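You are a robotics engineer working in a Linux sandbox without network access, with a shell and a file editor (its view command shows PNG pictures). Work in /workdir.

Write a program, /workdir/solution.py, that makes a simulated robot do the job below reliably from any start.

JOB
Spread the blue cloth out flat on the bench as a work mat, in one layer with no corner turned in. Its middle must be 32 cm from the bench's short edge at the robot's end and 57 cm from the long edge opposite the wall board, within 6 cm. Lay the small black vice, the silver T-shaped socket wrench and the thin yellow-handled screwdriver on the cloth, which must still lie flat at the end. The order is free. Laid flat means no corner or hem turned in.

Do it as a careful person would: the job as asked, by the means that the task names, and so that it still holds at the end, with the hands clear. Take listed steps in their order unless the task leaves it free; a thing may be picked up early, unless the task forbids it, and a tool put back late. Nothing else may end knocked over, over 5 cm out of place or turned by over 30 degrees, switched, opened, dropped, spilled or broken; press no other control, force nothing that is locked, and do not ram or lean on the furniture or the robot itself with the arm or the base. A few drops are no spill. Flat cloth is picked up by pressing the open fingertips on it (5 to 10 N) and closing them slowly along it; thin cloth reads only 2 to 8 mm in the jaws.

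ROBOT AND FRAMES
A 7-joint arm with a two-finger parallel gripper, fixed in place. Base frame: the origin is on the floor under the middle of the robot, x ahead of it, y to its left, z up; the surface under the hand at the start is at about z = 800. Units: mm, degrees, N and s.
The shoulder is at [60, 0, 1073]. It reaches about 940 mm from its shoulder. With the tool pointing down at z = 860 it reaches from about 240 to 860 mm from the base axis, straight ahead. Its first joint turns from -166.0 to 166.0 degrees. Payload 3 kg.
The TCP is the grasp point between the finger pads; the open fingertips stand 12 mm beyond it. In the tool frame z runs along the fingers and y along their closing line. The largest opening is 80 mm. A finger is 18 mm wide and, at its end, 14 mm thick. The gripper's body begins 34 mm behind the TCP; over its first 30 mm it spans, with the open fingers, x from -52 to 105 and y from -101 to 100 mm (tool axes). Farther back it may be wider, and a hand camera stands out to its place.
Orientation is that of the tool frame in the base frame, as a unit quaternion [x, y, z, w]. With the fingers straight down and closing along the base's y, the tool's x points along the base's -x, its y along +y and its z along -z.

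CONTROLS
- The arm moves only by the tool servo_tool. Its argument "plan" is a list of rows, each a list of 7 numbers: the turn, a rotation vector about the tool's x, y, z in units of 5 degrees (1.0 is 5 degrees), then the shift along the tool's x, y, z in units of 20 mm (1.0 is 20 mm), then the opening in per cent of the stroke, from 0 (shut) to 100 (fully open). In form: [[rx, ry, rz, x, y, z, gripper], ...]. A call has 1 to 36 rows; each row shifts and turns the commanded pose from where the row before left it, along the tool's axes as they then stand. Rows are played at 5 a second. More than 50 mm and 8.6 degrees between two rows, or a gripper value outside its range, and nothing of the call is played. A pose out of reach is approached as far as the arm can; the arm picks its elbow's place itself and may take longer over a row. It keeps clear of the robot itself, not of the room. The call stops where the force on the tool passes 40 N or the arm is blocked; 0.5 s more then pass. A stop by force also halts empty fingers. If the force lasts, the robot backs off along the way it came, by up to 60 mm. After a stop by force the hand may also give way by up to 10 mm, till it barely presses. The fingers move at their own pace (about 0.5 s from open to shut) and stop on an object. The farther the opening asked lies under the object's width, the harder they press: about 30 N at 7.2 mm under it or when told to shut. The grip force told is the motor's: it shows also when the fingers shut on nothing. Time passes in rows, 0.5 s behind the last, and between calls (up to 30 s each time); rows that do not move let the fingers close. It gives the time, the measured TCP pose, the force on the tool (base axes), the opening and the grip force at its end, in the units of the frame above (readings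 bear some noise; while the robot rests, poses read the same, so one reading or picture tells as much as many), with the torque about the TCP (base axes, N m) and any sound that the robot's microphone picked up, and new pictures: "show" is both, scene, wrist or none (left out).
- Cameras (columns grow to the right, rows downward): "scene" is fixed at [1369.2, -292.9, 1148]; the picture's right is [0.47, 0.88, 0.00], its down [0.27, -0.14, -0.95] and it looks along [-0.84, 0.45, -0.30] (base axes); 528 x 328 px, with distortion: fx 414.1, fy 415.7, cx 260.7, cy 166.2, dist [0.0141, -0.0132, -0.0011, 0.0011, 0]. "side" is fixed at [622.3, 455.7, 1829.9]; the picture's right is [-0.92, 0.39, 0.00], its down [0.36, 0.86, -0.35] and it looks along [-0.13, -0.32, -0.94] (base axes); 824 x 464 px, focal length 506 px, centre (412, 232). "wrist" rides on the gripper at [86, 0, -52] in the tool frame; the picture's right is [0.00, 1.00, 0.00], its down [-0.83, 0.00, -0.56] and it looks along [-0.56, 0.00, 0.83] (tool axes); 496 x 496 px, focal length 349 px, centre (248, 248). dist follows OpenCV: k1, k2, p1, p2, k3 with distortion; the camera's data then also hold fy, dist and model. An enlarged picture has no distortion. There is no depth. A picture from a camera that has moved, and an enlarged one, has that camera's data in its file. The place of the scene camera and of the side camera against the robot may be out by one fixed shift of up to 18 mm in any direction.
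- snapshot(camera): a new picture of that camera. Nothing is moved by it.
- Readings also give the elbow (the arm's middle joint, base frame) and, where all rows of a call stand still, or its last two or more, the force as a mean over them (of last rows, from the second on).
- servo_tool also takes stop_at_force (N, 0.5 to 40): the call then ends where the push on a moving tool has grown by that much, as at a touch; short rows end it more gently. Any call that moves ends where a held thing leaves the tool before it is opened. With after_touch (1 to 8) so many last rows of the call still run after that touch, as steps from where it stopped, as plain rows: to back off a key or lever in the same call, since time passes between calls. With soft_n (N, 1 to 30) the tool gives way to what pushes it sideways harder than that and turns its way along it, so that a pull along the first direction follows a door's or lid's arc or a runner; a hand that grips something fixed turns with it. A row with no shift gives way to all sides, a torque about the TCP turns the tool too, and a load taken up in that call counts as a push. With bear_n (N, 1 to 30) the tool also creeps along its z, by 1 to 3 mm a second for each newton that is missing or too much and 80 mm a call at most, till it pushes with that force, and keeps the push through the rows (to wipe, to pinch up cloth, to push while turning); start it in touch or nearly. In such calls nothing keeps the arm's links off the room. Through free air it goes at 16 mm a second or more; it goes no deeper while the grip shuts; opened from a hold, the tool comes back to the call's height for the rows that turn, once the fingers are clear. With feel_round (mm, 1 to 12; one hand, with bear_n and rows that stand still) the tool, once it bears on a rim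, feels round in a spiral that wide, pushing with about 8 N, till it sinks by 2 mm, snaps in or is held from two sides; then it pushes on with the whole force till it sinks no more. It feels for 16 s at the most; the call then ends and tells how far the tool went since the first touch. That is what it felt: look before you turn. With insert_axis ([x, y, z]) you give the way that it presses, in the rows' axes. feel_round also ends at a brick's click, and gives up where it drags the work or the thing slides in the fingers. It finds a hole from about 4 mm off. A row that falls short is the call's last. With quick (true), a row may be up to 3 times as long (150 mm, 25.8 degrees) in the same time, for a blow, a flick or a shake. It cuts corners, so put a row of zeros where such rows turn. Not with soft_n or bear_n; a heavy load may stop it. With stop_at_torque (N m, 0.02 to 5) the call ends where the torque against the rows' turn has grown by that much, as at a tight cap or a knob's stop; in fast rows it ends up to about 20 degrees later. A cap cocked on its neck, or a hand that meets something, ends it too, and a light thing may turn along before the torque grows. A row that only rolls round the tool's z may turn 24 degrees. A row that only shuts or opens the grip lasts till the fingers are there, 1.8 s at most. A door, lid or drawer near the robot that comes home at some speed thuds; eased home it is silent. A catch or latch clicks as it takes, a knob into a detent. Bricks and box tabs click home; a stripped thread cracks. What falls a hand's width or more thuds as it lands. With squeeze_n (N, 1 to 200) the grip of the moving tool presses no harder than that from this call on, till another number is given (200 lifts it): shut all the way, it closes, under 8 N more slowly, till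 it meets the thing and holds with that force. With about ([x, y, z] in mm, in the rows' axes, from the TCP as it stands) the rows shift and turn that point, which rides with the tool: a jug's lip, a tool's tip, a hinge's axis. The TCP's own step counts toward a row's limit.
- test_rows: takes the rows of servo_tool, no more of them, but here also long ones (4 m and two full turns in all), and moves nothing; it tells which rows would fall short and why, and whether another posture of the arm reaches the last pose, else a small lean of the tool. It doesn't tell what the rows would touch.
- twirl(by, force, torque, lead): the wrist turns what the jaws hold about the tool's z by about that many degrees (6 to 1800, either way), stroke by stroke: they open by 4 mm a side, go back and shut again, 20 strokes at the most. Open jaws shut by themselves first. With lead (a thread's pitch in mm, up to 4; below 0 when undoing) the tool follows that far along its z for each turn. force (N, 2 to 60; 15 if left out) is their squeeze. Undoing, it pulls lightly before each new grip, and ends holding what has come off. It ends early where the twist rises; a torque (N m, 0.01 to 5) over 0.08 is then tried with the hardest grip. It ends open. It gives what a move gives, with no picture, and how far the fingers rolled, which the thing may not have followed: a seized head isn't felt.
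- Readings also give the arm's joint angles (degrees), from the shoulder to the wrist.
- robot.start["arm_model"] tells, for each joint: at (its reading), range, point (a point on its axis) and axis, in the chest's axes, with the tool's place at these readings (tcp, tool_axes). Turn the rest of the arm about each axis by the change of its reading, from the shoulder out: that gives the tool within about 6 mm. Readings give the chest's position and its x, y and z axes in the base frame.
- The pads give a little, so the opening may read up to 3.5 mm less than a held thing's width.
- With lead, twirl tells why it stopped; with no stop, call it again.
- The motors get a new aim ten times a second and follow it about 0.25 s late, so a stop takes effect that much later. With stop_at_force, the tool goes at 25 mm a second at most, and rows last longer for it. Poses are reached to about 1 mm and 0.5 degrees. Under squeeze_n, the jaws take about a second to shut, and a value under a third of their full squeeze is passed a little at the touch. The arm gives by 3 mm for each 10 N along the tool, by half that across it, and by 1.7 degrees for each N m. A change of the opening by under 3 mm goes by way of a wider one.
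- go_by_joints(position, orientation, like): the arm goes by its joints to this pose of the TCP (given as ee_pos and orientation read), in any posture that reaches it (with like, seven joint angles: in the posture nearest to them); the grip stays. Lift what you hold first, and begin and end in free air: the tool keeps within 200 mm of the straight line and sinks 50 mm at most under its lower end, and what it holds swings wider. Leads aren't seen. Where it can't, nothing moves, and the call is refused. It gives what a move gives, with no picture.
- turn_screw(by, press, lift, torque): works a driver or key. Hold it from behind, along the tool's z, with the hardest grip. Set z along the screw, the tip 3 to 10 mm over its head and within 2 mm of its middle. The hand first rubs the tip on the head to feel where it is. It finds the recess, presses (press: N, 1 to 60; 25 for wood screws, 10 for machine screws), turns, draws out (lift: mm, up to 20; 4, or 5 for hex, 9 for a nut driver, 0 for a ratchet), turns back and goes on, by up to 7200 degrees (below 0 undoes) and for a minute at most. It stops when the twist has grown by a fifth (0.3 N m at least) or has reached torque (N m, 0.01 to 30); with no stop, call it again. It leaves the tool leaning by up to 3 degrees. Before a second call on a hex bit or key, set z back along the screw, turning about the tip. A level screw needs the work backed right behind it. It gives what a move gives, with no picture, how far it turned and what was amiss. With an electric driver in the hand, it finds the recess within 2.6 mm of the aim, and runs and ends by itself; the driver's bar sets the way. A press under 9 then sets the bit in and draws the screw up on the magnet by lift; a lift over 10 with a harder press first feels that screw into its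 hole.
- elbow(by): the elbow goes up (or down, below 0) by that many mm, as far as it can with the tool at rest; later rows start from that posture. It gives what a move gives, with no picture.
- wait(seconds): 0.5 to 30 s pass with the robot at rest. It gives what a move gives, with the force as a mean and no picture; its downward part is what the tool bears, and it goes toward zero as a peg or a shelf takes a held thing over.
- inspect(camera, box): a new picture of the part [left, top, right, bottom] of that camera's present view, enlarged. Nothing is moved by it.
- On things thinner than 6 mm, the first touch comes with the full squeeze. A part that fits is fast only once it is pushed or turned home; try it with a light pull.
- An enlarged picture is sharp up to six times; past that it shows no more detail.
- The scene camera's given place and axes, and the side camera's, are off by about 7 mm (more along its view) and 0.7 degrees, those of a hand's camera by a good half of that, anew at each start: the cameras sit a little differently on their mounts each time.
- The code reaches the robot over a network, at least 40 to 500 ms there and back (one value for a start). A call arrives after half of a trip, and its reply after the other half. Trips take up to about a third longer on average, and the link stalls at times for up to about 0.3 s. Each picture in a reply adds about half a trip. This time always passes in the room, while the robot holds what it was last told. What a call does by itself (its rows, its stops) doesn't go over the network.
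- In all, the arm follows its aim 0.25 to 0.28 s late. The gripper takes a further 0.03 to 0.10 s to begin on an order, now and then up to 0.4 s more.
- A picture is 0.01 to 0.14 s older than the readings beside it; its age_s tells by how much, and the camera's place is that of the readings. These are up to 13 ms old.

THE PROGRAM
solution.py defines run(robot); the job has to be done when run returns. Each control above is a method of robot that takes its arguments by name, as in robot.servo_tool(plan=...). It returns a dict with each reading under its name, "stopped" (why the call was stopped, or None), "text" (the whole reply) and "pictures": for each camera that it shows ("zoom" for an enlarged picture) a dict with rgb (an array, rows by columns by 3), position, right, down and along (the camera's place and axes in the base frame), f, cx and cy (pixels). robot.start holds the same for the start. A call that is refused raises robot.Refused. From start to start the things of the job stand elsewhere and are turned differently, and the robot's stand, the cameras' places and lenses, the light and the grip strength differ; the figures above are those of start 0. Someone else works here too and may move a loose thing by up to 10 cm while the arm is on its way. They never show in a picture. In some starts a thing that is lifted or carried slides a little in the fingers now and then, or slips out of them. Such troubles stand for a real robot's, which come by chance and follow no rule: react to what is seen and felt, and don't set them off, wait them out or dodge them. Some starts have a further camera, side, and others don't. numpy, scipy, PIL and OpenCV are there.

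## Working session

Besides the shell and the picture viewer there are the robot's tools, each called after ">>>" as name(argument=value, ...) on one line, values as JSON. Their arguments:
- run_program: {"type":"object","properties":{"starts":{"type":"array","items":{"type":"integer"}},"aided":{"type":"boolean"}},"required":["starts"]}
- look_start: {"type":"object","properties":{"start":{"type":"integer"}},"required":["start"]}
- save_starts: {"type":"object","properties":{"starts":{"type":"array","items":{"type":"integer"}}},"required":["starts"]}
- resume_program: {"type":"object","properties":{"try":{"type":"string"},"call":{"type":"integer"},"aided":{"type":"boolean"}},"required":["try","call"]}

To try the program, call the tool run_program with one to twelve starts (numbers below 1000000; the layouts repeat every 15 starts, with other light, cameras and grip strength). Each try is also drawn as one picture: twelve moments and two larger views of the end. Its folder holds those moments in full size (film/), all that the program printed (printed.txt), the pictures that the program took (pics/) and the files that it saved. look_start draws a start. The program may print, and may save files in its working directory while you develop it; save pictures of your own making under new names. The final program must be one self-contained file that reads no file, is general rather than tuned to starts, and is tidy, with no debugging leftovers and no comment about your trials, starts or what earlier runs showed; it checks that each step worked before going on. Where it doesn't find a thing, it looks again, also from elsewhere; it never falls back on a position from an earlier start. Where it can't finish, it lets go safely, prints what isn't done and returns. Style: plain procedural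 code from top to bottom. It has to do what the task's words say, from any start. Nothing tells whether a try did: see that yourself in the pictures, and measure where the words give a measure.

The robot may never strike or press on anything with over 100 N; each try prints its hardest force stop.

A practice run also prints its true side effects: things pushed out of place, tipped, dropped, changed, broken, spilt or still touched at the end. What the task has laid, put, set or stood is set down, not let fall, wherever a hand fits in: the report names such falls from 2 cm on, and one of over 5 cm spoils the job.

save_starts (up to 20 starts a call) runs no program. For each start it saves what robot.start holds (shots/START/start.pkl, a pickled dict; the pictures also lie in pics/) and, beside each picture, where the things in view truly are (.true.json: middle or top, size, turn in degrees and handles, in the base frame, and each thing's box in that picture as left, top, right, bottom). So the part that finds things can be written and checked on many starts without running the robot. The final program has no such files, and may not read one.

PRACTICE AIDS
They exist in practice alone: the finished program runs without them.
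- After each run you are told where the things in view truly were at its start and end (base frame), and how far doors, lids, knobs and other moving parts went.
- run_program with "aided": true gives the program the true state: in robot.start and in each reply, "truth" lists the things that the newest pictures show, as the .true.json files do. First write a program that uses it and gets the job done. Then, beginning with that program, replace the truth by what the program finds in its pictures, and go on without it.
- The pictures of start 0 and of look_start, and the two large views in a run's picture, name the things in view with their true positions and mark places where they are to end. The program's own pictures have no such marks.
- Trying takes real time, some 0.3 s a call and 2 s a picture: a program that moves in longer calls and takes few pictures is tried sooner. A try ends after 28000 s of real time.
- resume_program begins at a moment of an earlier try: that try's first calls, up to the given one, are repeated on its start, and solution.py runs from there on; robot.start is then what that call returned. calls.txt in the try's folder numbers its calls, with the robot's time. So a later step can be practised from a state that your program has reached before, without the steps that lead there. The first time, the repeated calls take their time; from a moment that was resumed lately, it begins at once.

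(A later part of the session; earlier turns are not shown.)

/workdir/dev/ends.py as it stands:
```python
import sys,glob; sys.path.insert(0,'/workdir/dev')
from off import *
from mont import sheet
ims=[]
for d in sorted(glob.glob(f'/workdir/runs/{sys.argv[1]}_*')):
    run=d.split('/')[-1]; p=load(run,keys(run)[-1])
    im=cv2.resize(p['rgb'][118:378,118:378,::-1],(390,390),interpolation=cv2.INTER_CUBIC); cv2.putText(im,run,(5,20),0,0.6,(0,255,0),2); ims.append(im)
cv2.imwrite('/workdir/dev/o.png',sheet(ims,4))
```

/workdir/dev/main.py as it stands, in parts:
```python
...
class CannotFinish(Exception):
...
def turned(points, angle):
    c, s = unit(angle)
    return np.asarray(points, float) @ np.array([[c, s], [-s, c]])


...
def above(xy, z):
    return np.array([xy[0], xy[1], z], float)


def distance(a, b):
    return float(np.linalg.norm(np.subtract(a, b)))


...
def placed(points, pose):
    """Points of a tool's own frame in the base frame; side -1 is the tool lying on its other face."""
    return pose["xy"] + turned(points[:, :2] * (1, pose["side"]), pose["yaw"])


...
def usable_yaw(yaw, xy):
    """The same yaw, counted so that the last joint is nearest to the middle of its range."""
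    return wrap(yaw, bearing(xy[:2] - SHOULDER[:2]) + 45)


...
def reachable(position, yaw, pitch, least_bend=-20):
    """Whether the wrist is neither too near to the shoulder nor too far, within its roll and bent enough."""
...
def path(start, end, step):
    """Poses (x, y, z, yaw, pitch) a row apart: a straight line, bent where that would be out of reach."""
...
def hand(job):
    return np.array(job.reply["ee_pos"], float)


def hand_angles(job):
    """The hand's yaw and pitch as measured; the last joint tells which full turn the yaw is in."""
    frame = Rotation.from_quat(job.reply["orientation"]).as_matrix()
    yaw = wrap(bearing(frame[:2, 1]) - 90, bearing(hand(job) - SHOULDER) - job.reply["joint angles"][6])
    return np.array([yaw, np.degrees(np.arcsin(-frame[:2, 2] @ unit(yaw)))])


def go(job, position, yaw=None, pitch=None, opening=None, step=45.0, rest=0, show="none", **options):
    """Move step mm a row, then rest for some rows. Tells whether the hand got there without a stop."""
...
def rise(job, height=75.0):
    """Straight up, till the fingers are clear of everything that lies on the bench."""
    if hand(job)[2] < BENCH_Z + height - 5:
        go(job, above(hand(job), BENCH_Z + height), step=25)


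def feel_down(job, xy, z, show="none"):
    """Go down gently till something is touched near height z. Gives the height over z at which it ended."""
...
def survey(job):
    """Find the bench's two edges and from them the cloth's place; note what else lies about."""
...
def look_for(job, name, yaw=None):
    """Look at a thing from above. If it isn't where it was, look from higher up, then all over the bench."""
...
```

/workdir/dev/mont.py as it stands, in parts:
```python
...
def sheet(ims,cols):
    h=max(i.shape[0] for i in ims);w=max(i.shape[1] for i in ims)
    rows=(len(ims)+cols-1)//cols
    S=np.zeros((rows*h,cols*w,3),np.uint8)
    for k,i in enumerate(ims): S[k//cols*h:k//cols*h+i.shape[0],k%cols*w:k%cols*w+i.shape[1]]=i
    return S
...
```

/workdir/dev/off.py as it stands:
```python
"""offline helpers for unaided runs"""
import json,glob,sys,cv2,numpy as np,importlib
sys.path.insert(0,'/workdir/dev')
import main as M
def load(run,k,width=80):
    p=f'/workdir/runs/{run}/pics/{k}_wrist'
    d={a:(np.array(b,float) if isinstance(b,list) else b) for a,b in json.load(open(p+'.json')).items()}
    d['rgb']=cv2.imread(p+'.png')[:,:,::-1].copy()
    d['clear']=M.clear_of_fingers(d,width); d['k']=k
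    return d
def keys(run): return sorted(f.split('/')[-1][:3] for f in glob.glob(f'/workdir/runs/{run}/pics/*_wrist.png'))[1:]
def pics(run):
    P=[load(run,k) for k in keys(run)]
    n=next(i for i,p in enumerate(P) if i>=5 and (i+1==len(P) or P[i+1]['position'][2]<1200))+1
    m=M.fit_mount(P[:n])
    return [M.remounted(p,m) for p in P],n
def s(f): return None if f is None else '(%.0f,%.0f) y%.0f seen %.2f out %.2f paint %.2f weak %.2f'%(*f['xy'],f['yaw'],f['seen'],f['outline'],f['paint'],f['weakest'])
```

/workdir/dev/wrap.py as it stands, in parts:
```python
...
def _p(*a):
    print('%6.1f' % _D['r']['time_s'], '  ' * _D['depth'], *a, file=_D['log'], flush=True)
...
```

View /workdir/dev/o.png

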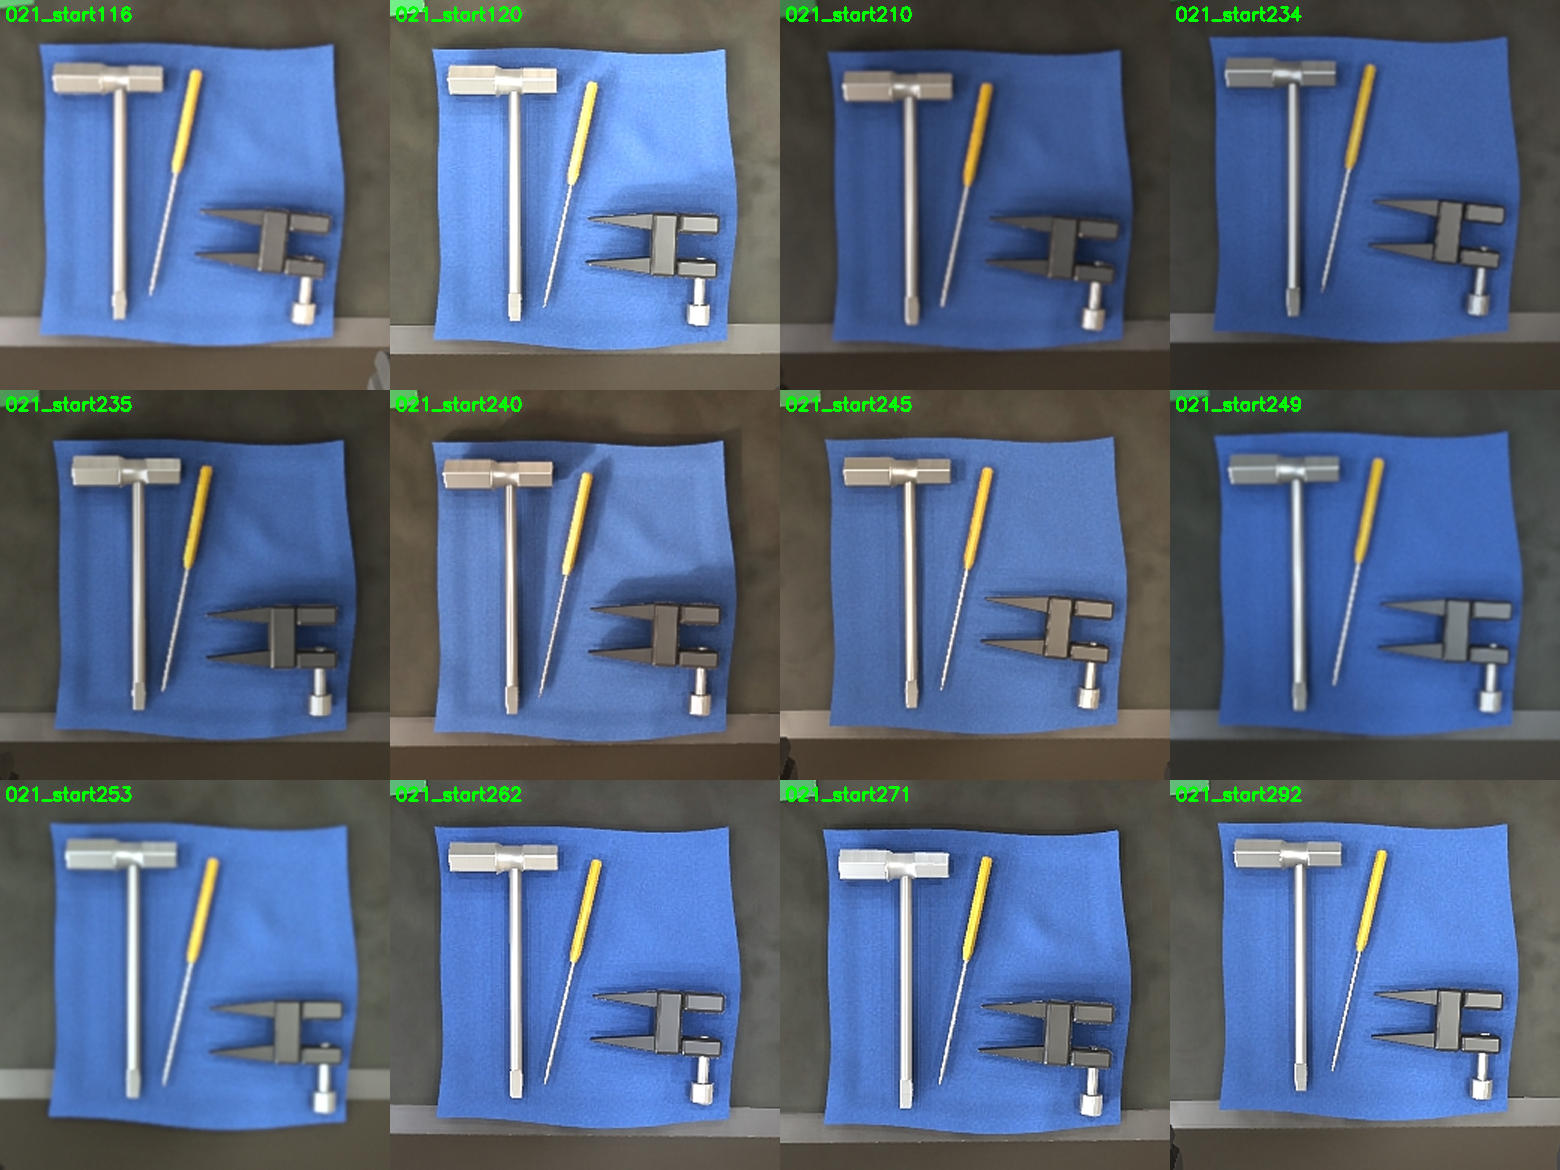

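>>> run_program(starts=[5003,5004,5005,5006,5007,5008,5009,5010,5011,5012,5013,5014])

```text
start 5003: the program ran to its end; ended at 229 s after 70 calls; force stops 0; side effects: none; picture: runs/022_start5003/film.png
truly, at the start (base frame, mm): microfibre cloth middle [-7.0, 668.0, 803.0]; bench left side top [417.0, 488.0, 800.0], turned 45.0 degrees; stump vice middle [493.0, 374.0, 808.0], turned 91.0 degrees; combination wrench middle [625.0, 505.0, 807.0], turned 51.0 degrees; tuning screwdriver middle [699.0, 461.0, 803.0], turned 40.0 degrees; packing leaflet middle [403.0, 219.0, 800.0]; stump vice spindle middle [458.0, 399.0, 808.0], slid to 0.0 (shut 0.0, open 12.0); stump vice thumb screw middle [458.0, 421.0, 808.0], turned to -0.0 degrees (shut -3600.0, open 0.0)
truly, at the end (base frame, mm): microfibre cloth middle [392.0, 479.0, 803.0]; bench left side top [417.0, 488.0, 800.0], turned 45.0 degrees; stump vice middle [381.0, 535.0, 812.0], turned 41.0 degrees; combination wrench middle [430.0, 439.0, 811.0], turned 44.0 degrees; tuning screwdriver middle [399.0, 467.0, 808.0], turned 34.0 degrees; stump vice spindle middle [378.0, 577.0, 812.0], slid to 0.0 (shut 0.0, open 12.0); stump vice thumb screw middle [394.0, 592.0, 812.0], turned to -0.0 degrees (shut -3600.0, open 0.0); thick round file middle [590.0, 287.0, 803.0], turned 48.0 degrees; packing leaflet middle [403.0, 219.0, 800.0]
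truly, parts that move: stump vice spindle slides from 0 (shut) to 12 (open) mm: 0 at the start, 0 to 0 on the way, 0 at the end; stump vice thumb screw turns from -3600 (shut) to 0 (open) degrees: -0 at the start, -0 to -0 on the way, -0 at the end; fore nut far clip slides from 0 (shut) to 4 (open) mm: -0 at the start, -0 to -0 on the way, -0 at the end
Done: the cloth lies flat, 28 mm from its place, with the three tools on it.

start 5004: the program ran to its end; ended at 205 s after 70 calls; force stops 0; side effects: none; picture: runs/022_start5004/film.png
truly, at the start (base frame, mm): microfibre cloth middle [-7.0, 597.0, 803.0]; bench left side top [417.0, 417.0, 800.0], turned 45.0 degrees; stump vice middle [421.0, 399.0, 808.0], turned 85.0 degrees; combination wrench middle [625.0, 434.0, 807.0], turned 51.0 degrees; tuning screwdriver middle [699.0, 390.0, 803.0], turned 40.0 degrees; stump vice spindle middle [389.0, 427.0, 808.0], slid to 0.0 (shut 0.0, open 12.0); stump vice thumb screw middle [391.0, 448.0, 808.0], turned to -0.0 degrees (shut -3600.0, open 0.0); packing leaflet middle [403.0, 148.0, 800.0]
truly, at the end (base frame, mm): microfibre cloth middle [391.0, 407.0, 803.0]; bench left side top [417.0, 417.0, 800.0], turned 45.0 degrees; stump vice middle [378.0, 463.0, 812.0], turned 39.0 degrees; combination wrench middle [430.0, 368.0, 811.0], turned 45.0 degrees; tuning screwdriver middle [396.0, 402.0, 808.0], turned 34.0 degrees; stump vice spindle middle [376.0, 505.0, 812.0], slid to 0.0 (shut 0.0, open 12.0); stump vice thumb screw middle [393.0, 519.0, 812.0], turned to 0.0 degrees (shut -3600.0, open 0.0); thick round file middle [590.0, 216.0, 803.0], turned 48.0 degrees; packing leaflet middle [403.0, 148.0, 800.0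]
truly, parts that move: stump vice spindle slides from 0 (shut) to 12 (open) mm: 0 at the start, 0 to 0 on the way, 0 at the end; stump vice thumb screw turns from -3600 (shut) to 0 (open) degrees: -0 at the start, -0 to -0 on the way, 0 at the end; fore nut far clip slides from 0 (shut) to 4 (open) mm: -0 at the start, -0 to -0 on the way, -0 at the end
Done: the cloth lies flat, 29 mm from its place, with the three tools on it.

start 5005: the program ran to its end; ended at 178 s after 56 calls; force stops 0; side effects: none; picture: runs/022_start5005/film.png
truly, at the start (base frame, mm): microfibre cloth middle [-7.0, 597.0, 803.0]; bench left side top [417.0, 417.0, 800.0], turned 45.0 degrees; stump vice middle [462.0, 255.0, 808.0], turned -10.0 degrees; combination wrench middle [625.0, 434.0, 807.0], turned 51.0 degrees; tuning screwdriver middle [699.0, 390.0, 803.0], turned 40.0 degrees
truly, at the end (base frame, mm): microfibre cloth middle [389.0, 415.0, 803.0]; bench left side top [417.0, 417.0, 800.0], turned 45.0 degrees; stump vice middle [379.0, 470.0, 812.0], turned 42.0 degrees; combination wrench middle [426.0, 377.0, 811.0], turned 46.0 degrees; tuning screwdriver middle [389.0, 402.0, 808.0], turned 34.0 degrees; stump vice spindle middle [375.0, 512.0, 812.0], slid to 0.0 (shut 0.0, open 12.0); stump vice thumb screw middle [391.0, 527.0, 812.0], turned to 0.0 degrees (shut -3600.0, open 0.0); thick round file middle [590.0, 216.0, 803.0], turned 48.0 degrees; packing leaflet middle [403.0, 148.0, 800.0]
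truly, parts that move: stump vice spindle slides from 0 (shut) to 12 (open) mm: 0 at the start, 0 to 0 on the way, 0 at the end; stump vice thumb screw turns from -3600 (shut) to 0 (open) degrees: -0 at the start, -0 to -0 on the way, 0 at the end; fore nut near clip slides from 0 (shut) to 4 (open) mm: -0 at the start, -0 to -0 on the way, -0 at the end
Done: the cloth lies flat, 28 mm from its place, with the three tools on it.

start 5006: the program ran to its end; ended at 175 s after 56 calls; force stops 0; side effects: none; picture: runs/022_start5006/film.png
truly, at the start (base frame, mm): microfibre cloth middle [64.0, 597.0, 803.0]; bench left side top [488.0, 417.0, 800.0], turned 45.0 degrees; stump vice middle [619.0, 295.0, 808.0], turned 11.0 degrees; combination wrench middle [696.0, 434.0, 807.0], turned 51.0 degrees; tuning screwdriver middle [770.0, 390.0, 803.0], turned 40.0 degrees
truly, at the end (base frame, mm): microfibre cloth middle [461.0, 412.0, 803.0]; bench left side top [488.0, 417.0, 800.0], turned 45.0 degrees; stump vice middle [450.0, 468.0, 812.0], turned 46.0 degrees; combination wrench middle [496.0, 370.0, 811.0], turned 46.0 degrees; tuning screwdriver middle [463.0, 401.0, 808.0], turned 33.0 degrees; stump vice spindle middle [443.0, 510.0, 812.0], slid to -0.0 (shut 0.0, open 12.0); stump vice thumb screw middle [459.0, 526.0, 812.0], turned to -0.0 degrees (shut -3600.0, open 0.0); thick round file middle [660.0, 216.0, 803.0], turned 48.0 degrees; packing leaflet middle [474.0, 148.0, 800.0]
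truly, parts that move: stump vice spindle slides from 0 (shut) to 12 (open) mm: 0 at the start, 0 to 0 on the way, -0 at the end; stump vice thumb screw turns from -3600 (shut) to 0 (open) degrees: -0 at the start, -0 to -0 on the way, -0 at the end; fore nut far clip slides from 0 (shut) to 4 (open) mm: -0 at the start, -0 to -0 on the way, -0 at the end
Done: the cloth lies flat, 26 mm from its place, with the three tools on it.

start 5007: the program ran to its end; ended at 217 s after 70 calls; force stops 0; side effects: none; picture: runs/022_start5007/film.png
truly, at the start (base frame, mm): microfibre cloth middle [99.0, 632.0, 803.0]; bench left side top [523.0, 452.0, 800.0], turned 45.0 degrees; stump vice middle [479.0, 375.0, 808.0], turned -33.0 degrees; combination wrench middle [731.0, 469.0, 807.0], turned 51.0 degrees; tuning screwdriver middle [805.0, 425.0, 803.0], turned 40.0 degrees; stump vice spindle middle [519.0, 390.0, 808.0], slid to 0.0 (shut 0.0, open 12.0)
truly, at the end (base frame, mm): microfibre cloth middle [497.0, 445.0, 803.0]; bench left side top [523.0, 452.0, 800.0], turned 45.0 degrees; stump vice middle [485.0, 503.0, 812.0], turned 42.0 degrees; combination wrench middle [535.0, 404.0, 811.0], turned 46.0 degrees; tuning screwdriver middle [499.0, 436.0, 808.0], turned 35.0 degrees; stump vice spindle middle [481.0, 545.0, 812.0], slid to -0.0 (shut 0.0, open 12.0); stump vice thumb screw middle [497.0, 560.0, 812.0], turned to 0.0 degrees (shut -3600.0, open 0.0); packing leaflet middle [509.0, 184.0, 800.0]; thick round file middle [696.0, 252.0, 803.0], turned 48.0 degrees
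truly, parts that move: stump vice spindle slides from 0 (shut) to 12 (open) mm: 0 at the start, 0 to 0 on the way, -0 at the end; stump vice thumb screw turns from -3600 (shut) to 0 (open) degrees: -0 at the start, -0 to -0 on the way, 0 at the end
Done: the cloth lies flat, 27 mm from its place, with the three tools on it.

start 5008: the program ran to its end; ended at 187 s after 56 calls; force stops 0; side effects: none; picture: runs/022_start5008/film.png
truly, at the start (base frame, mm): microfibre cloth middle [28.0, 562.0, 803.0]; bench left side top [453.0, 382.0, 800.0], turned 45.0 degrees; stump vice middle [507.0, 248.0, 808.0], turned 50.0 degrees; combination wrench middle [660.0, 399.0, 807.0], turned 51.0 degrees; tuning screwdriver middle [735.0, 355.0, 803.0], turned 40.0 degrees; packing leaflet middle [438.0, 113.0, 800.0]; stump vice spindle middle [496.0, 289.0, 808.0], slid to 0.0 (shut 0.0, open 12.0); stump vice thumb screw middle [510.0, 306.0, 808.0], turned to -0.0 degrees (shut -3600.0, open 0.0); thick round file middle [625.0, 181.0, 803.0], turned 48.0 degrees
truly, at the end (base frame, mm): microfibre cloth middle [430.0, 405.0, 803.0]; bench left side top [453.0, 382.0, 800.0], turned 45.0 degrees; stump vice middle [418.0, 462.0, 812.0], turned 45.0 degrees; combination wrench middle [467.0, 365.0, 811.0], turned 45.0 degrees; tuning screwdriver middle [433.0, 395.0, 808.0], turned 33.0 degrees; stump vice spindle middle [411.0, 503.0, 813.0], slid to -0.0 (shut 0.0, open 12.0); stump vice thumb screw middle [427.0, 519.0, 812.0], turned to -0.0 degrees (shut -3600.0, open 0.0); thick round file middle [625.0, 181.0, 803.0], turned 48.0 degrees; packing leaflet middle [438.0, 113.0, 800.0]
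truly, parts that move: stump vice spindle slides from 0 (shut) to 12 (open) mm: 0 at the start, 0 to 0 on the way, -0 at the end; stump vice thumb screw turns from -3600 (shut) to 0 (open) degrees: -0 at the start, -0 to -0 on the way, -0 at the end; fore nut far clip slides from 0 (shut) to 4 (open) mm: -0 at the start, -0 to -0 on the way, -0 at the end; rear nut far clip slides from 0 (shut) to 4 (open) mm: -0 at the start, -0 to -0 on the way, -0 at the end
Done: the cloth lies flat, 29 mm from its place, with the three tools on it.

start 5009: the program ran to its end; ended at 212 s after 70 calls; force stops 0; side effects: none; picture: runs/022_start5009/film.png
truly, at the start (base frame, mm): microfibre cloth middle [28.0, 562.0, 803.0]; bench left side top [453.0, 382.0, 800.0], turned 45.0 degrees; stump vice middle [479.0, 250.0, 808.0], turned 28.0 degrees; combination wrench middle [660.0, 399.0, 807.0], turned 51.0 degrees; tuning screwdriver middle [735.0, 355.0, 803.0], turned 40.0 degrees; packing leaflet middle [438.0, 113.0, 800.0]; thick round file middle [625.0, 181.0, 803.0], turned 48.0 degrees; stump vice spindle middle [485.0, 292.0, 808.0], slid to 0.0 (shut 0.0, open 12.0); stump vice thumb screw middle [505.0, 302.0, 808.0], turned to -0.0 degrees (shut -3600.0, open 0.0)
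truly, at the end (base frame, mm): microfibre cloth middle [426.0, 373.0, 803.0]; bench left side top [453.0, 382.0, 800.0], turned 45.0 degrees; stump vice middle [414.0, 429.0, 812.0], turned 43.0 degrees; combination wrench middle [464.0, 333.0, 811.0], turned 45.0 degrees; tuning screwdriver middle [429.0, 362.0, 808.0], turned 34.0 degrees; stump vice spindle middle [409.0, 471.0, 813.0], slid to 0.0 (shut 0.0, open 12.0); stump vice thumb screw middle [425.0, 486.0, 812.0], turned to 0.0 degrees (shut -3600.0, open 0.0); thick round file middle [625.0, 181.0, 803.0], turned 48.0 degrees; packing leaflet middle [438.0, 113.0, 800.0]
truly, parts that move: stump vice spindle slides from 0 (shut) to 12 (open) mm: 0 at the start, 0 to 0 on the way, 0 at the end; stump vice thumb screw turns from -3600 (shut) to 0 (open) degrees: -0 at the start, -0 to -0 on the way, 0 at the end; fore nut far clip slides from 0 (shut) to 4 (open) mm: -0 at the start, -0 to -0 on the way, -0 at the end
Done: the cloth lies flat, 28 mm from its place, with the three tools on it.

start 5010: the program ran to its end; ended at 226 s after 79 calls; force stops 0; side effects: none; picture: runs/022_start5010/film.png
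truly, at the start (base frame, mm): microfibre cloth middle [467.0, 477.0, 803.0]; bench left side top [640.0, 50.0, 800.0], turned 0.0 degrees; stump vice middle [629.0, -144.0, 808.0], turned -74.0 degrees; combination wrench middle [799.0, -85.0, 807.0], turned 6.0 degrees; tuning screwdriver middle [820.0, -169.0, 803.0], turned -5.0 degrees; packing leaflet middle [440.0, -130.0, 800.0]; thick round file middle [620.0, -214.0, 803.0], turned 3.0 degrees; stump vice thumb screw middle [675.0, -180.0, 808.0], turned to -0.0 degrees (shut -3600.0, open 0.0); stump vice spindle middle [669.0, -158.0, 808.0], slid to 0.0 (shut 0.0, open 12.0)
truly, at the end (base frame, mm): microfibre cloth middle [617.0, 62.0, 803.0]; bench left side top [640.0, 50.0, 800.0], turned 0.0 degrees; stump vice middle [643.0, 113.0, 812.0], turned 0.0 degrees; combination wrench middle [615.0, 8.0, 811.0], turned 0.0 degrees; tuning screwdriver middle [615.0, 51.0, 808.0], turned -12.0 degrees; stump vice spindle middle [668.0, 147.0, 812.0], slid to 0.0 (shut 0.0, open 12.0); stump vice thumb screw middle [690.0, 147.0, 812.0], turned to -0.4 degrees (shut -3600.0, open 0.0); thick round file middle [620.0, -214.0, 803.0], turned 3.0 degrees; packing leaflet middle [440.0, -130.0, 800.0]
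truly, parts that move: stump vice thumb screw turns from -3600 (shut) to 0 (open) degrees: -0 at the start, -0.4 to -0 on the way, -0.4 at the end; stump vice spindle slides from 0 (shut) to 12 (open) mm: 0 at the start, 0 to 0 on the way, 0 at the end
Done: the cloth lies flat, 27 mm from its place, with the three tools on it.

start 5011: the program ran to its end; ended at 182 s after 56 calls; force stops 0; side effects: none; picture: runs/022_start5011/film.png
truly, at the start (base frame, mm): microfibre cloth middle [-7.0, 597.0, 803.0]; bench left side top [417.0, 417.0, 800.0], turned 45.0 degrees; stump vice middle [494.0, 244.0, 808.0], turned 82.0 degrees; combination wrench middle [625.0, 434.0, 807.0], turned 51.0 degrees; tuning screwdriver middle [699.0, 390.0, 803.0], turned 40.0 degrees
truly, at the end (base frame, mm): microfibre cloth middle [389.0, 411.0, 803.0]; bench left side top [417.0, 417.0, 800.0], turned 45.0 degrees; stump vice middle [377.0, 467.0, 812.0], turned 38.0 degrees; combination wrench middle [428.0, 370.0, 811.0], turned 45.0 degrees; tuning screwdriver middle [392.0, 401.0, 808.0], turned 33.0 degrees; stump vice spindle middle [375.0, 509.0, 812.0], slid to -0.0 (shut 0.0, open 12.0); stump vice thumb screw middle [392.0, 523.0, 812.0], turned to -0.0 degrees (shut -3600.0, open 0.0); thick round file middle [590.0, 216.0, 803.0], turned 48.0 degrees; packing leaflet middle [403.0, 148.0, 800.0]
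truly, parts that move: stump vice thumb screw turns from -3600 (shut) to 0 (open) degrees: -0 at the start, -0 to -0 on the way, -0 at the end; stump vice spindle slides from 0 (shut) to 12 (open) mm: 0 at the start, 0 to 0 on the way, -0 at the end; fore nut near clip slides from 0 (shut) to 4 (open) mm: -0 at the start, -0 to -0 on the way, -0 at the end
Done: the cloth lies flat, 29 mm from its place, with the three tools on it.

start 5012: the program ran to its end; ended at 203 s after 70 calls; force stops 0; side effects: none; picture: runs/022_start5012/film.png
truly, at the start (base frame, mm): microfibre cloth middle [-7.0, 597.0, 803.0]; bench left side top [417.0, 417.0, 800.0], turned 45.0 degrees; stump vice middle [428.0, 370.0, 808.0], turned 40.0 degrees; combination wrench middle [625.0, 434.0, 807.0], turned 51.0 degrees; tuning screwdriver middle [699.0, 390.0, 803.0], turned 40.0 degrees
truly, at the end (base frame, mm): microfibre cloth middle [392.0, 410.0, 803.0]; bench left side top [417.0, 417.0, 800.0], turned 45.0 degrees; stump vice middle [379.0, 468.0, 812.0], turned 39.0 degrees; combination wrench middle [430.0, 369.0, 811.0], turned 45.0 degrees; tuning screwdriver middle [396.0, 400.0, 808.0], turned 34.0 degrees; stump vice spindle middle [378.0, 510.0, 813.0], slid to 0.0 (shut 0.0, open 12.0); stump vice thumb screw middle [395.0, 524.0, 812.0], turned to -0.0 degrees (shut -3600.0, open 0.0); thick round file middle [590.0, 216.0, 803.0], turned 48.0 degrees; packing leaflet middle [403.0, 148.0, 800.0]
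truly, parts that move: stump vice spindle slides from 0 (shut) to 12 (open) mm: 0 at the start, 0 to 0 on the way, 0 at the end; stump vice thumb screw turns from -3600 (shut) to 0 (open) degrees: -0 at the start, -0 to -0 on the way, -0 at the end; fore nut far clip slides from 0 (shut) to 4 (open) mm: -0 at the start, -0 to -0 on the way, -0 at the end
Done: the cloth lies flat, 26 mm from its place, with the three tools on it.

start 5013: the program ran to its end; ended at 249 s after 78 calls; force stops 1, the hardest at 40 N; side effects: none; picture: runs/022_start5013/film.png
truly, at the start (base frame, mm): microfibre cloth middle [99.0, 632.0, 803.0]; bench left side top [523.0, 452.0, 800.0], turned 45.0 degrees; stump vice middle [577.0, 321.0, 808.0], turned 92.0 degrees; combination wrench middle [731.0, 469.0, 807.0], turned 51.0 degrees; tuning screwdriver middle [805.0, 425.0, 803.0], turned 40.0 degrees; stump vice thumb screw middle [541.0, 367.0, 808.0], turned to -0.0 degrees (shut -3600.0, open 0.0); stump vice spindle middle [542.0, 345.0, 808.0], slid to 0.0 (shut 0.0, open 12.0); packing leaflet middle [509.0, 184.0, 800.0]
truly, at the end (base frame, mm): microfibre cloth middle [498.0, 444.0, 803.0]; bench left side top [523.0, 452.0, 800.0], turned 45.0 degrees; stump vice middle [488.0, 501.0, 812.0], turned 39.0 degrees; combination wrench middle [536.0, 404.0, 811.0], turned 45.0 degrees; tuning screwdriver middle [506.0, 439.0, 808.0], turned 34.0 degrees; stump vice spindle middle [486.0, 543.0, 812.0], slid to 0.0 (shut 0.0, open 12.0); stump vice thumb screw middle [503.0, 557.0, 812.0], turned to -0.0 degrees (shut -3600.0, open 0.0); packing leaflet middle [509.0, 184.0, 800.0]; thick round file middle [696.0, 252.0,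 803.0], turned 48.0 degrees
truly, parts that move: stump vice thumb screw turns from -3600 (shut) to 0 (open) degrees: -0 at the start, -0 to -0 on the way, -0 at the end; stump vice spindle slides from 0 (shut) to 12 (open) mm: 0 at the start, 0 to 0 on the way, 0 at the end; fore nut far clip slides from 0 (shut) to 4 (open) mm: -0 at the start, -0 to -0 on the way, -0 at the end
Done: the cloth lies flat, 26 mm from its place, with the three tools on it.

start 5014: the program ran to its end; ended at 207 s after 68 calls; force stops 0; side effects: none; picture: runs/022_start5014/film.png
truly, at the start (base frame, mm): microfibre cloth middle [28.0, 632.0, 803.0]; bench left side top [453.0, 453.0, 800.0], turned 45.0 degrees; stump vice middle [488.0, 309.0, 808.0], turned 25.0 degrees; combination wrench middle [660.0, 469.0, 807.0], turned 51.0 degrees; tuning screwdriver middle [735.0, 425.0, 803.0], turned 40.0 degrees; stump vice spindle middle [496.0, 350.0, 808.0], slid to 0.0 (shut 0.0, open 12.0); stump vice thumb screw middle [516.0, 360.0, 808.0], turned to -0.0 degrees (shut -3600.0, open 0.0); packing leaflet middle [438.0, 184.0, 800.0]
truly, at the end (base frame, mm): microfibre cloth middle [426.0, 447.0, 803.0]; bench left side top [453.0, 453.0, 800.0], turned 45.0 degrees; stump vice middle [411.0, 500.0, 812.0], turned 39.0 degrees; combination wrench middle [461.0, 404.0, 811.0], turned 46.0 degrees; tuning screwdriver middle [428.0, 436.0, 808.0], turned 34.0 degrees; stump vice spindle middle [409.0, 542.0, 812.0], slid to 0.0 (shut 0.0, open 12.0); stump vice thumb screw middle [426.0, 556.0, 812.0], turned to -0.5 degrees (shut -3600.0, open 0.0); thick round file middle [625.0, 252.0, 803.0], turned 48.0 degrees; packing leaflet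 middle [438.0, 184.0, 800.0]
truly, parts that move: stump vice spindle slides from 0 (shut) to 12 (open) mm: 0 at the start, 0 to 0 on the way, 0 at the end; stump vice thumb screw turns from -3600 (shut) to 0 (open) degrees: -0 at the start, -0.5 to -0 on the way, -0.5 at the end
Done: the cloth lies flat, 28 mm from its place, with the three tools on it.
```

```bash
cd /workdir; python dev/ends.py 022; cp dev/o.png dev/o_ends.png; awk '{printf "%s:%s ", $1,$2}' runs/022_start5013/calls.txt; grep -v "servo_tool$" runs/022_start5013/calls.txt; python - <<'E'
import sys; sys.path.insert(0,'/workdir/dev')
from off import *
from mont import sheet
ims=[]
for k in keys('022_start5013')[7:]:
    p=load('022_start5013',k); im=cv2.resize(p['rgb'][:,:,::-1],(260,260),interpolation=cv2.INTER_AREA); cv2.putText(im,'%s %s'%(k,p['position'].round().astype(int).tolist()),(3,14),0,0.45,(0,255,0),1); ims.append(im)
cv2.imwrite('/workdir/dev/o.png',sheet(ims,6))
E
```

```text
1:2.8 2:5.4 3:9.2 4:12.5 5:15.9 6:18.1 7:24.1 8:56.6 9:61.1 10:62.2 11:66.7 12:68.0 13:69.7 14:71.2 15:72.3 16:74.7 17:75.9 18:80.1 19:81.5 20:83.0 21:85.2 22:91.5 23:94.2 24:95.7 25:100.2 26:107.3 27:108.7 28:111.4 29:114.8 30:119.5 31:120.5 32:123.3 33:124.7 34:125.8 35:127.2 36:130.8 37:136.2 38:140.3 39:141.4 40:146.3 41:147.4 42:149.1 43:150.6 44:151.7 45:154.3 46:155.4 47:159.7 48:161.4 49:162.8 50:166.7 51:173.5 52:178.2 53:179.3 54:184.0 55:185.1 56:186.8 57:188.5 58:189.5 59:192.0 60:193.1 61:197.3 62:199.4 63:200.9 64:206.8 65:213.7 66:218.3 67:219.6 68:224.7 69:225.8 70:227.5 71:228.9 72:230.2 73:233.2 74:234.5 75:240.4 76:241.8 77:243.2 78:248.9 
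```

View /workdir/dev/o_ends.png

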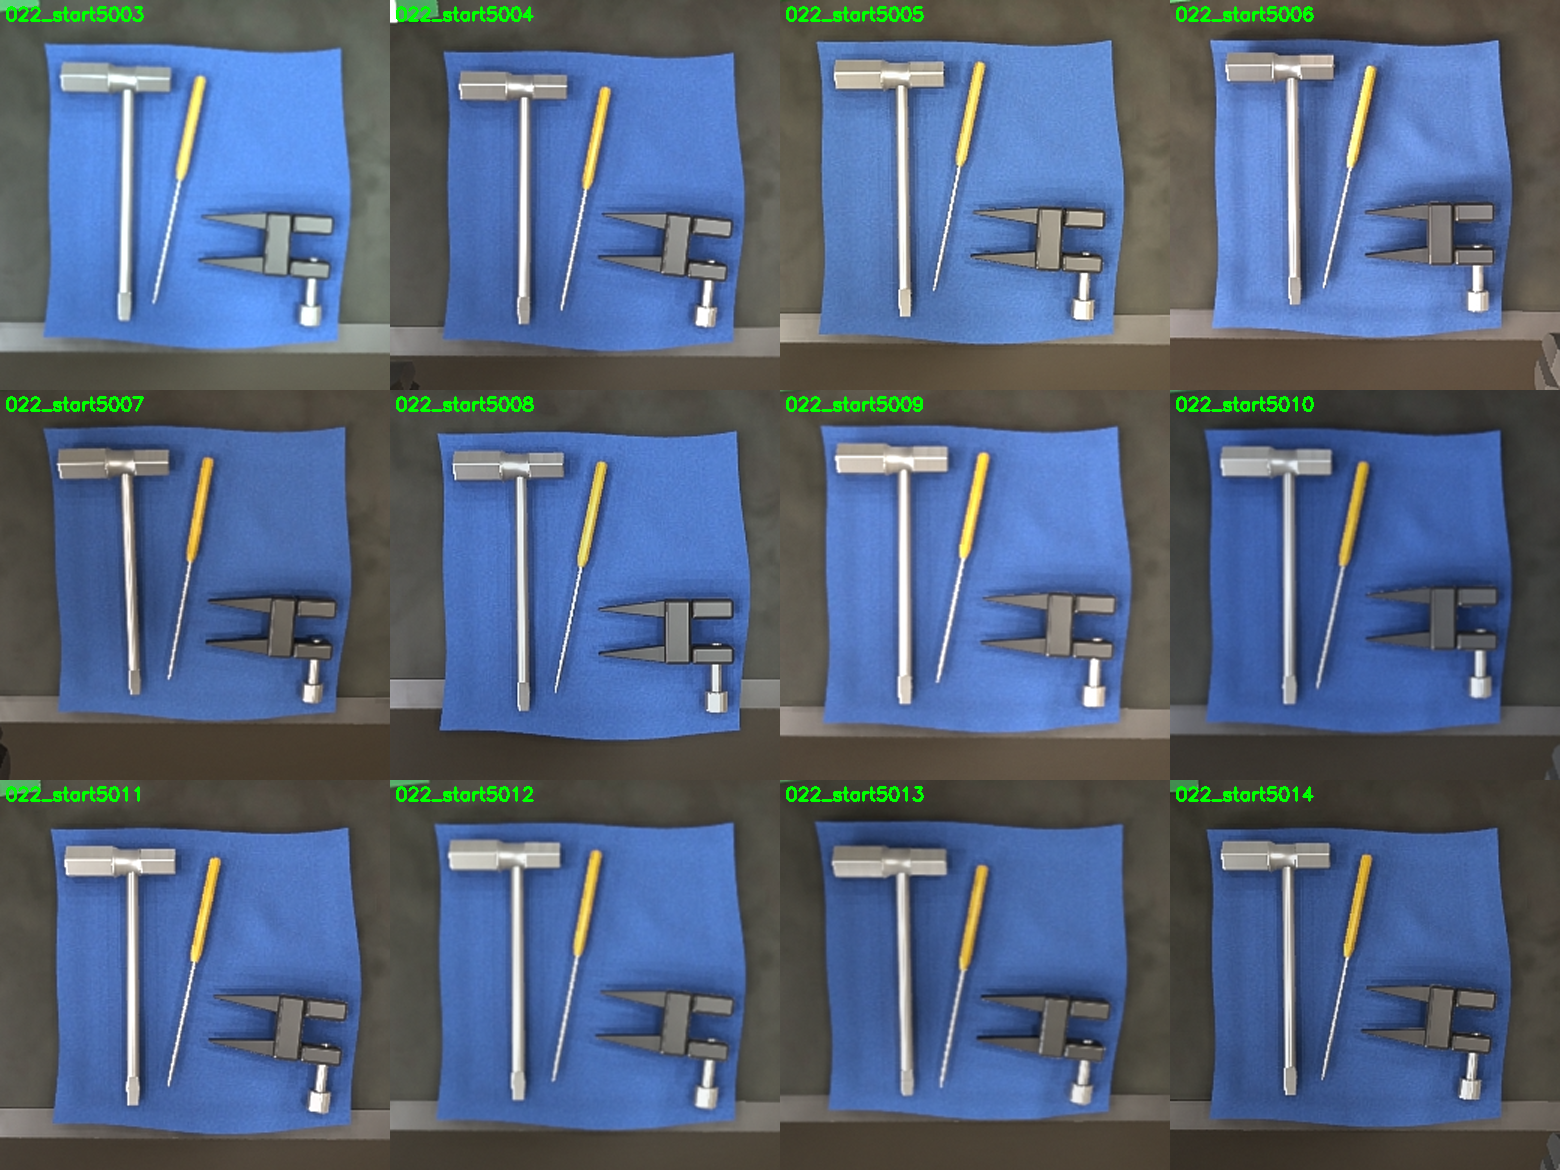

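View /workdir/dev/o.png

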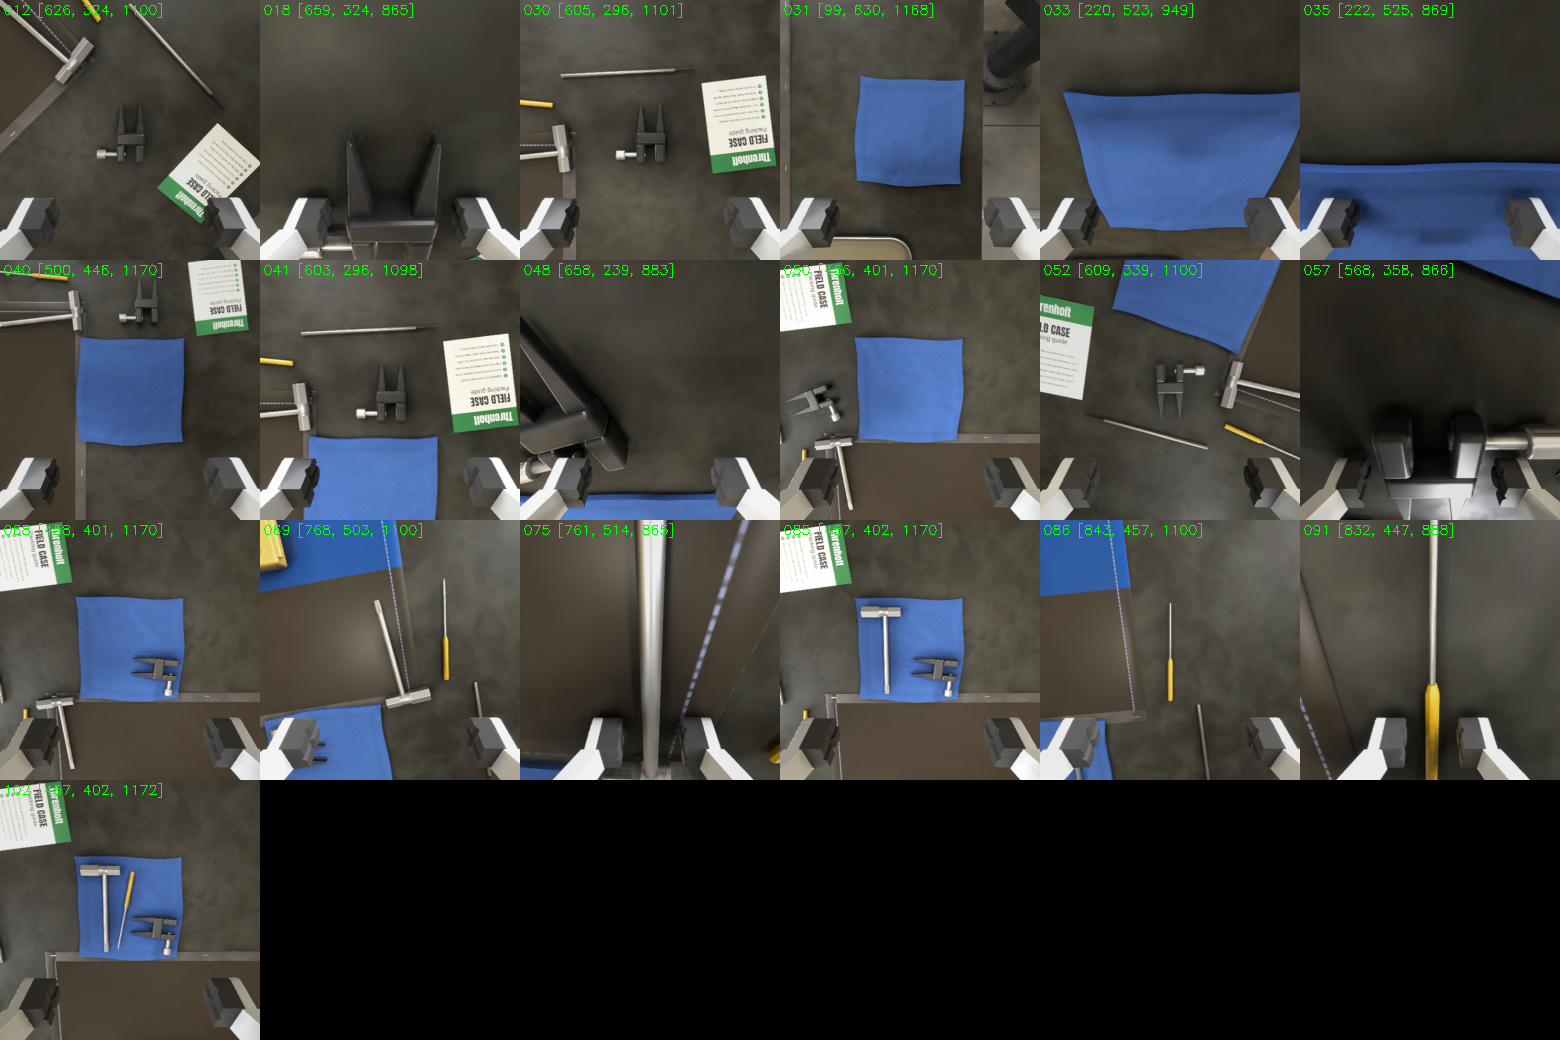

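```bash
cd /workdir; cp solution.py dev/final_candidate.py; md5sum solution.py; cat > solution.py <<'E'
def run(robot):
    print(robot.start["text"][:700])
E
```

```text
15129879423dc8650cfc4f07c446eaee  solution.py
```

>>> resume_program(try="022_start5013", call=33)

```text
start 5013: the program ran to its end; ended at 122 s after 0 calls; force stops 0; side effects: none; picture: runs/023_start5013/film.png
truly, at the start (base frame, mm): microfibre cloth middle [99.0, 632.0, 803.0]; bench left side top [523.0, 452.0, 800.0], turned 45.0 degrees; stump vice middle [577.0, 321.0, 808.0], turned 92.0 degrees; combination wrench middle [731.0, 469.0, 807.0], turned 51.0 degrees; tuning screwdriver middle [805.0, 425.0, 803.0], turned 40.0 degrees; stump vice thumb screw middle [541.0, 367.0, 808.0], turned to -0.0 degrees (shut -3600.0, open 0.0); stump vice spindle middle [542.0, 345.0, 808.0], slid to 0.0 (shut 0.0, open 12.0); packing leaflet middle [509.0, 184.0, 800.0]
truly, at the end (base frame, mm): microfibre cloth middle [497.0, 442.0, 803.0]; bench left side top [523.0, 452.0, 800.0], turned 45.0 degrees; stump vice middle [581.0, 250.0, 808.0], turned 41.0 degrees; combination wrench middle [731.0, 469.0, 807.0], turned 51.0 degrees; tuning screwdriver middle [805.0, 425.0, 803.0], turned 40.0 degrees; stump vice thumb screw middle [594.0, 307.0, 808.0], turned to -0.0 degrees (shut -3600.0, open 0.0); stump vice spindle middle [577.0, 292.0, 808.0], slid to 0.0 (shut 0.0, open 12.0); thick round file middle [696.0, 252.0, 803.0], turned 48.0 degrees; packing leaflet middle [509.0, 184.0, 800.0]
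truly, parts that move: stump vice thumb screw turns from -3600 (shut) to 0 (open) degrees: -0 at the start, -0 to -0 on the way, -0 at the end; stump vice spindle slides from 0 (shut) to 12 (open) mm: 0 at the start, 0 to 0 on the way, 0 at the end
time_s: 121.8
ee_pos: [597.5, 302.1, 828.3]
orientation: [0.922, -0.388, -0.002, -0.001]
wrist_force: [0.2, -0.4, -0.1]
torque: [0.01, 0.0, 0.02]
gripper_width: 65.8
grasp_force: 0.0
joint angles: [25.7, 31.9, 3.6, 112.3, -2.9, 36.0, -103.3]
elbow: [271.6, 111.2, 1295.8]
joints allow a turn about the tool's z of: [260.0, -140.0]
chest position: [0.2, -0.1, 1072.9]
chest axes: [[1.0, 0.0, 0.0], [0.0, 1.0, 0.0], [0.0, 0.0, 1.0]]
stopped in row 2: the force on the tool changed by as much as was asked; the commanded pose now lies on the row's line, as far along as the tool got
```

```bash
cd /workdir/dev; cat > stage_land.py <<'E'


def work(job):
    job.yaw, job.pitch = hand_angles(job)
    survey(job)
    spots = [(34, -47), (34, -52), (38, -42), (34, -32), (40, -20), (45, -15), (50, 15), (8, 26), (8, -26), (-20, 18),
             (-42, 15), (-48, -15), (26, -50), (46, -47), (34, -59), (30, 0), (24, -34), (44, -34), (8, 0), (42, 26)]
    for k, spot in enumerate(spots):
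        pose = look_for(job, "vice")
        yaw = usable_yaw(pose["yaw"] + (0, 30, -30)[k % 3], pose["xy"])
        finger = placed(np.array([spot], float), pose)[0]
        side = turned((0, 40), yaw)
        xy = max((finger + side, finger - side), key=lambda p: distance(p, pose["xy"]))
        if not reachable(above(xy, 813), yaw, 0):
            yaw = usable_yaw(yaw + 180, xy)
        go(job, above(xy, 882), yaw, 0, 66); go(job, above(xy, 839))
        landed = feel_down(job, xy, 812)
        _p("STAGE", spot, "landed %.1f" % landed, job.reply["wrist_force"])
        go(job, above(xy, hand(job)[2] + 2))
        rise(job)
    raise CannotFinish("staged")
E
cat main.py wrap.py stage_land.py > ../solution.py
```

```text
(no output)
```

>>> run_program(starts=[3,9], aided=true)

```text
start 3: the program ran to its end; ended at 298 s after 148 calls; force stops 0; side effects: none; picture: runs/024_start3/film.png
truly, at the start (base frame, mm): microfibre cloth middle [99.0, 632.0, 803.0]; bench left side top [523.0, 453.0, 800.0], turned 45.0 degrees; stump vice middle [577.0, 321.0, 808.0], turned 92.0 degrees; combination wrench middle [731.0, 469.0, 807.0], turned 51.0 degrees; tuning screwdriver middle [805.0, 425.0, 803.0], turned 40.0 degrees
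truly, at the end (base frame, mm): microfibre cloth middle [99.0, 632.0, 803.0]; bench left side top [523.0, 453.0, 800.0], turned 45.0 degrees; stump vice middle [578.0, 324.0, 808.0], turned 87.0 degrees; combination wrench middle [731.0, 470.0, 807.0], turned 51.0 degrees; tuning screwdriver middle [805.0, 425.0, 803.0], turned 40.0 degrees; stump vice spindle middle [545.0, 350.0, 808.0], slid to -0.0 (shut 0.0, open 12.0); packing leaflet middle [509.0, 184.0, 800.0]; stump vice thumb screw middle [546.0, 372.0, 808.0], turned to -0.0 degrees (shut -3600.0, open 0.0); thick round file middle [696.0, 252.0, 803.0], turned 48.0 degrees
truly, parts that move: stump vice thumb screw turns from -3600 (shut) to 0 (open) degrees: -0 at the start, -0.9 to -0 on the way, -0 at the end; stump vice spindle slides from 0 (shut) to 12 (open) mm: 0 at the start, 0 to 0 on the way, -0 at the end
Not finished: staged; the vice is not on the cloth, the wrench is not on the cloth, the screwdriver is not on the cloth, the cloth is not in its place.
tries {} t 298.1

start 9: the program ran to its end; ended at 355 s after 148 calls; force stops 0; side effects: none; picture: runs/024_start9/film.png
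truly, at the start (base frame, mm): microfibre cloth middle [-7.0, 597.0, 803.0]; bench left side top [417.0, 417.0, 800.0], turned 45.0 degrees; stump vice middle [421.0, 399.0, 808.0], turned 85.0 degrees; combination wrench middle [625.0, 434.0, 807.0], turned 51.0 degrees; tuning screwdriver middle [699.0, 390.0, 803.0], turned 40.0 degrees; stump vice spindle middle [389.0, 427.0, 808.0], slid to 0.0 (shut 0.0, open 12.0); stump vice thumb screw middle [391.0, 448.0, 808.0], turned to -0.0 degrees (shut -3600.0, open 0.0)
truly, at the end (base frame, mm): microfibre cloth middle [-7.0, 597.0, 803.0]; bench left side top [417.0, 417.0, 800.0], turned 45.0 degrees; stump vice middle [419.0, 400.0, 808.0], turned 86.0 degrees; combination wrench middle [625.0, 434.0, 807.0], turned 51.0 degrees; tuning screwdriver middle [699.0, 390.0, 803.0], turned 40.0 degrees; stump vice spindle middle [387.0, 427.0, 808.0], slid to 0.0 (shut 0.0, open 12.0); stump vice thumb screw middle [388.0, 449.0, 808.0], turned to -0.3 degrees (shut -3600.0, open 0.0); packing leaflet middle [403.0, 148.0, 800.0]; thick round file middle [590.0, 216.0, 803.0], turned 48.0 degrees
truly, parts that move: stump vice spindle slides from 0 (shut) to 12 (open) mm: 0 at the start, 0 to 0 on the way, 0 at the end; stump vice thumb screw turns from -3600 (shut) to 0 (open) degrees: -0 at the start, -0.3 to -0 on the way, -0.3 at the end
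Not finished: staged; the vice is not on the cloth, the wrench is not on the cloth, the screwdriver is not on the cloth, the cloth is not in its place.
tries {} t 355.1
```

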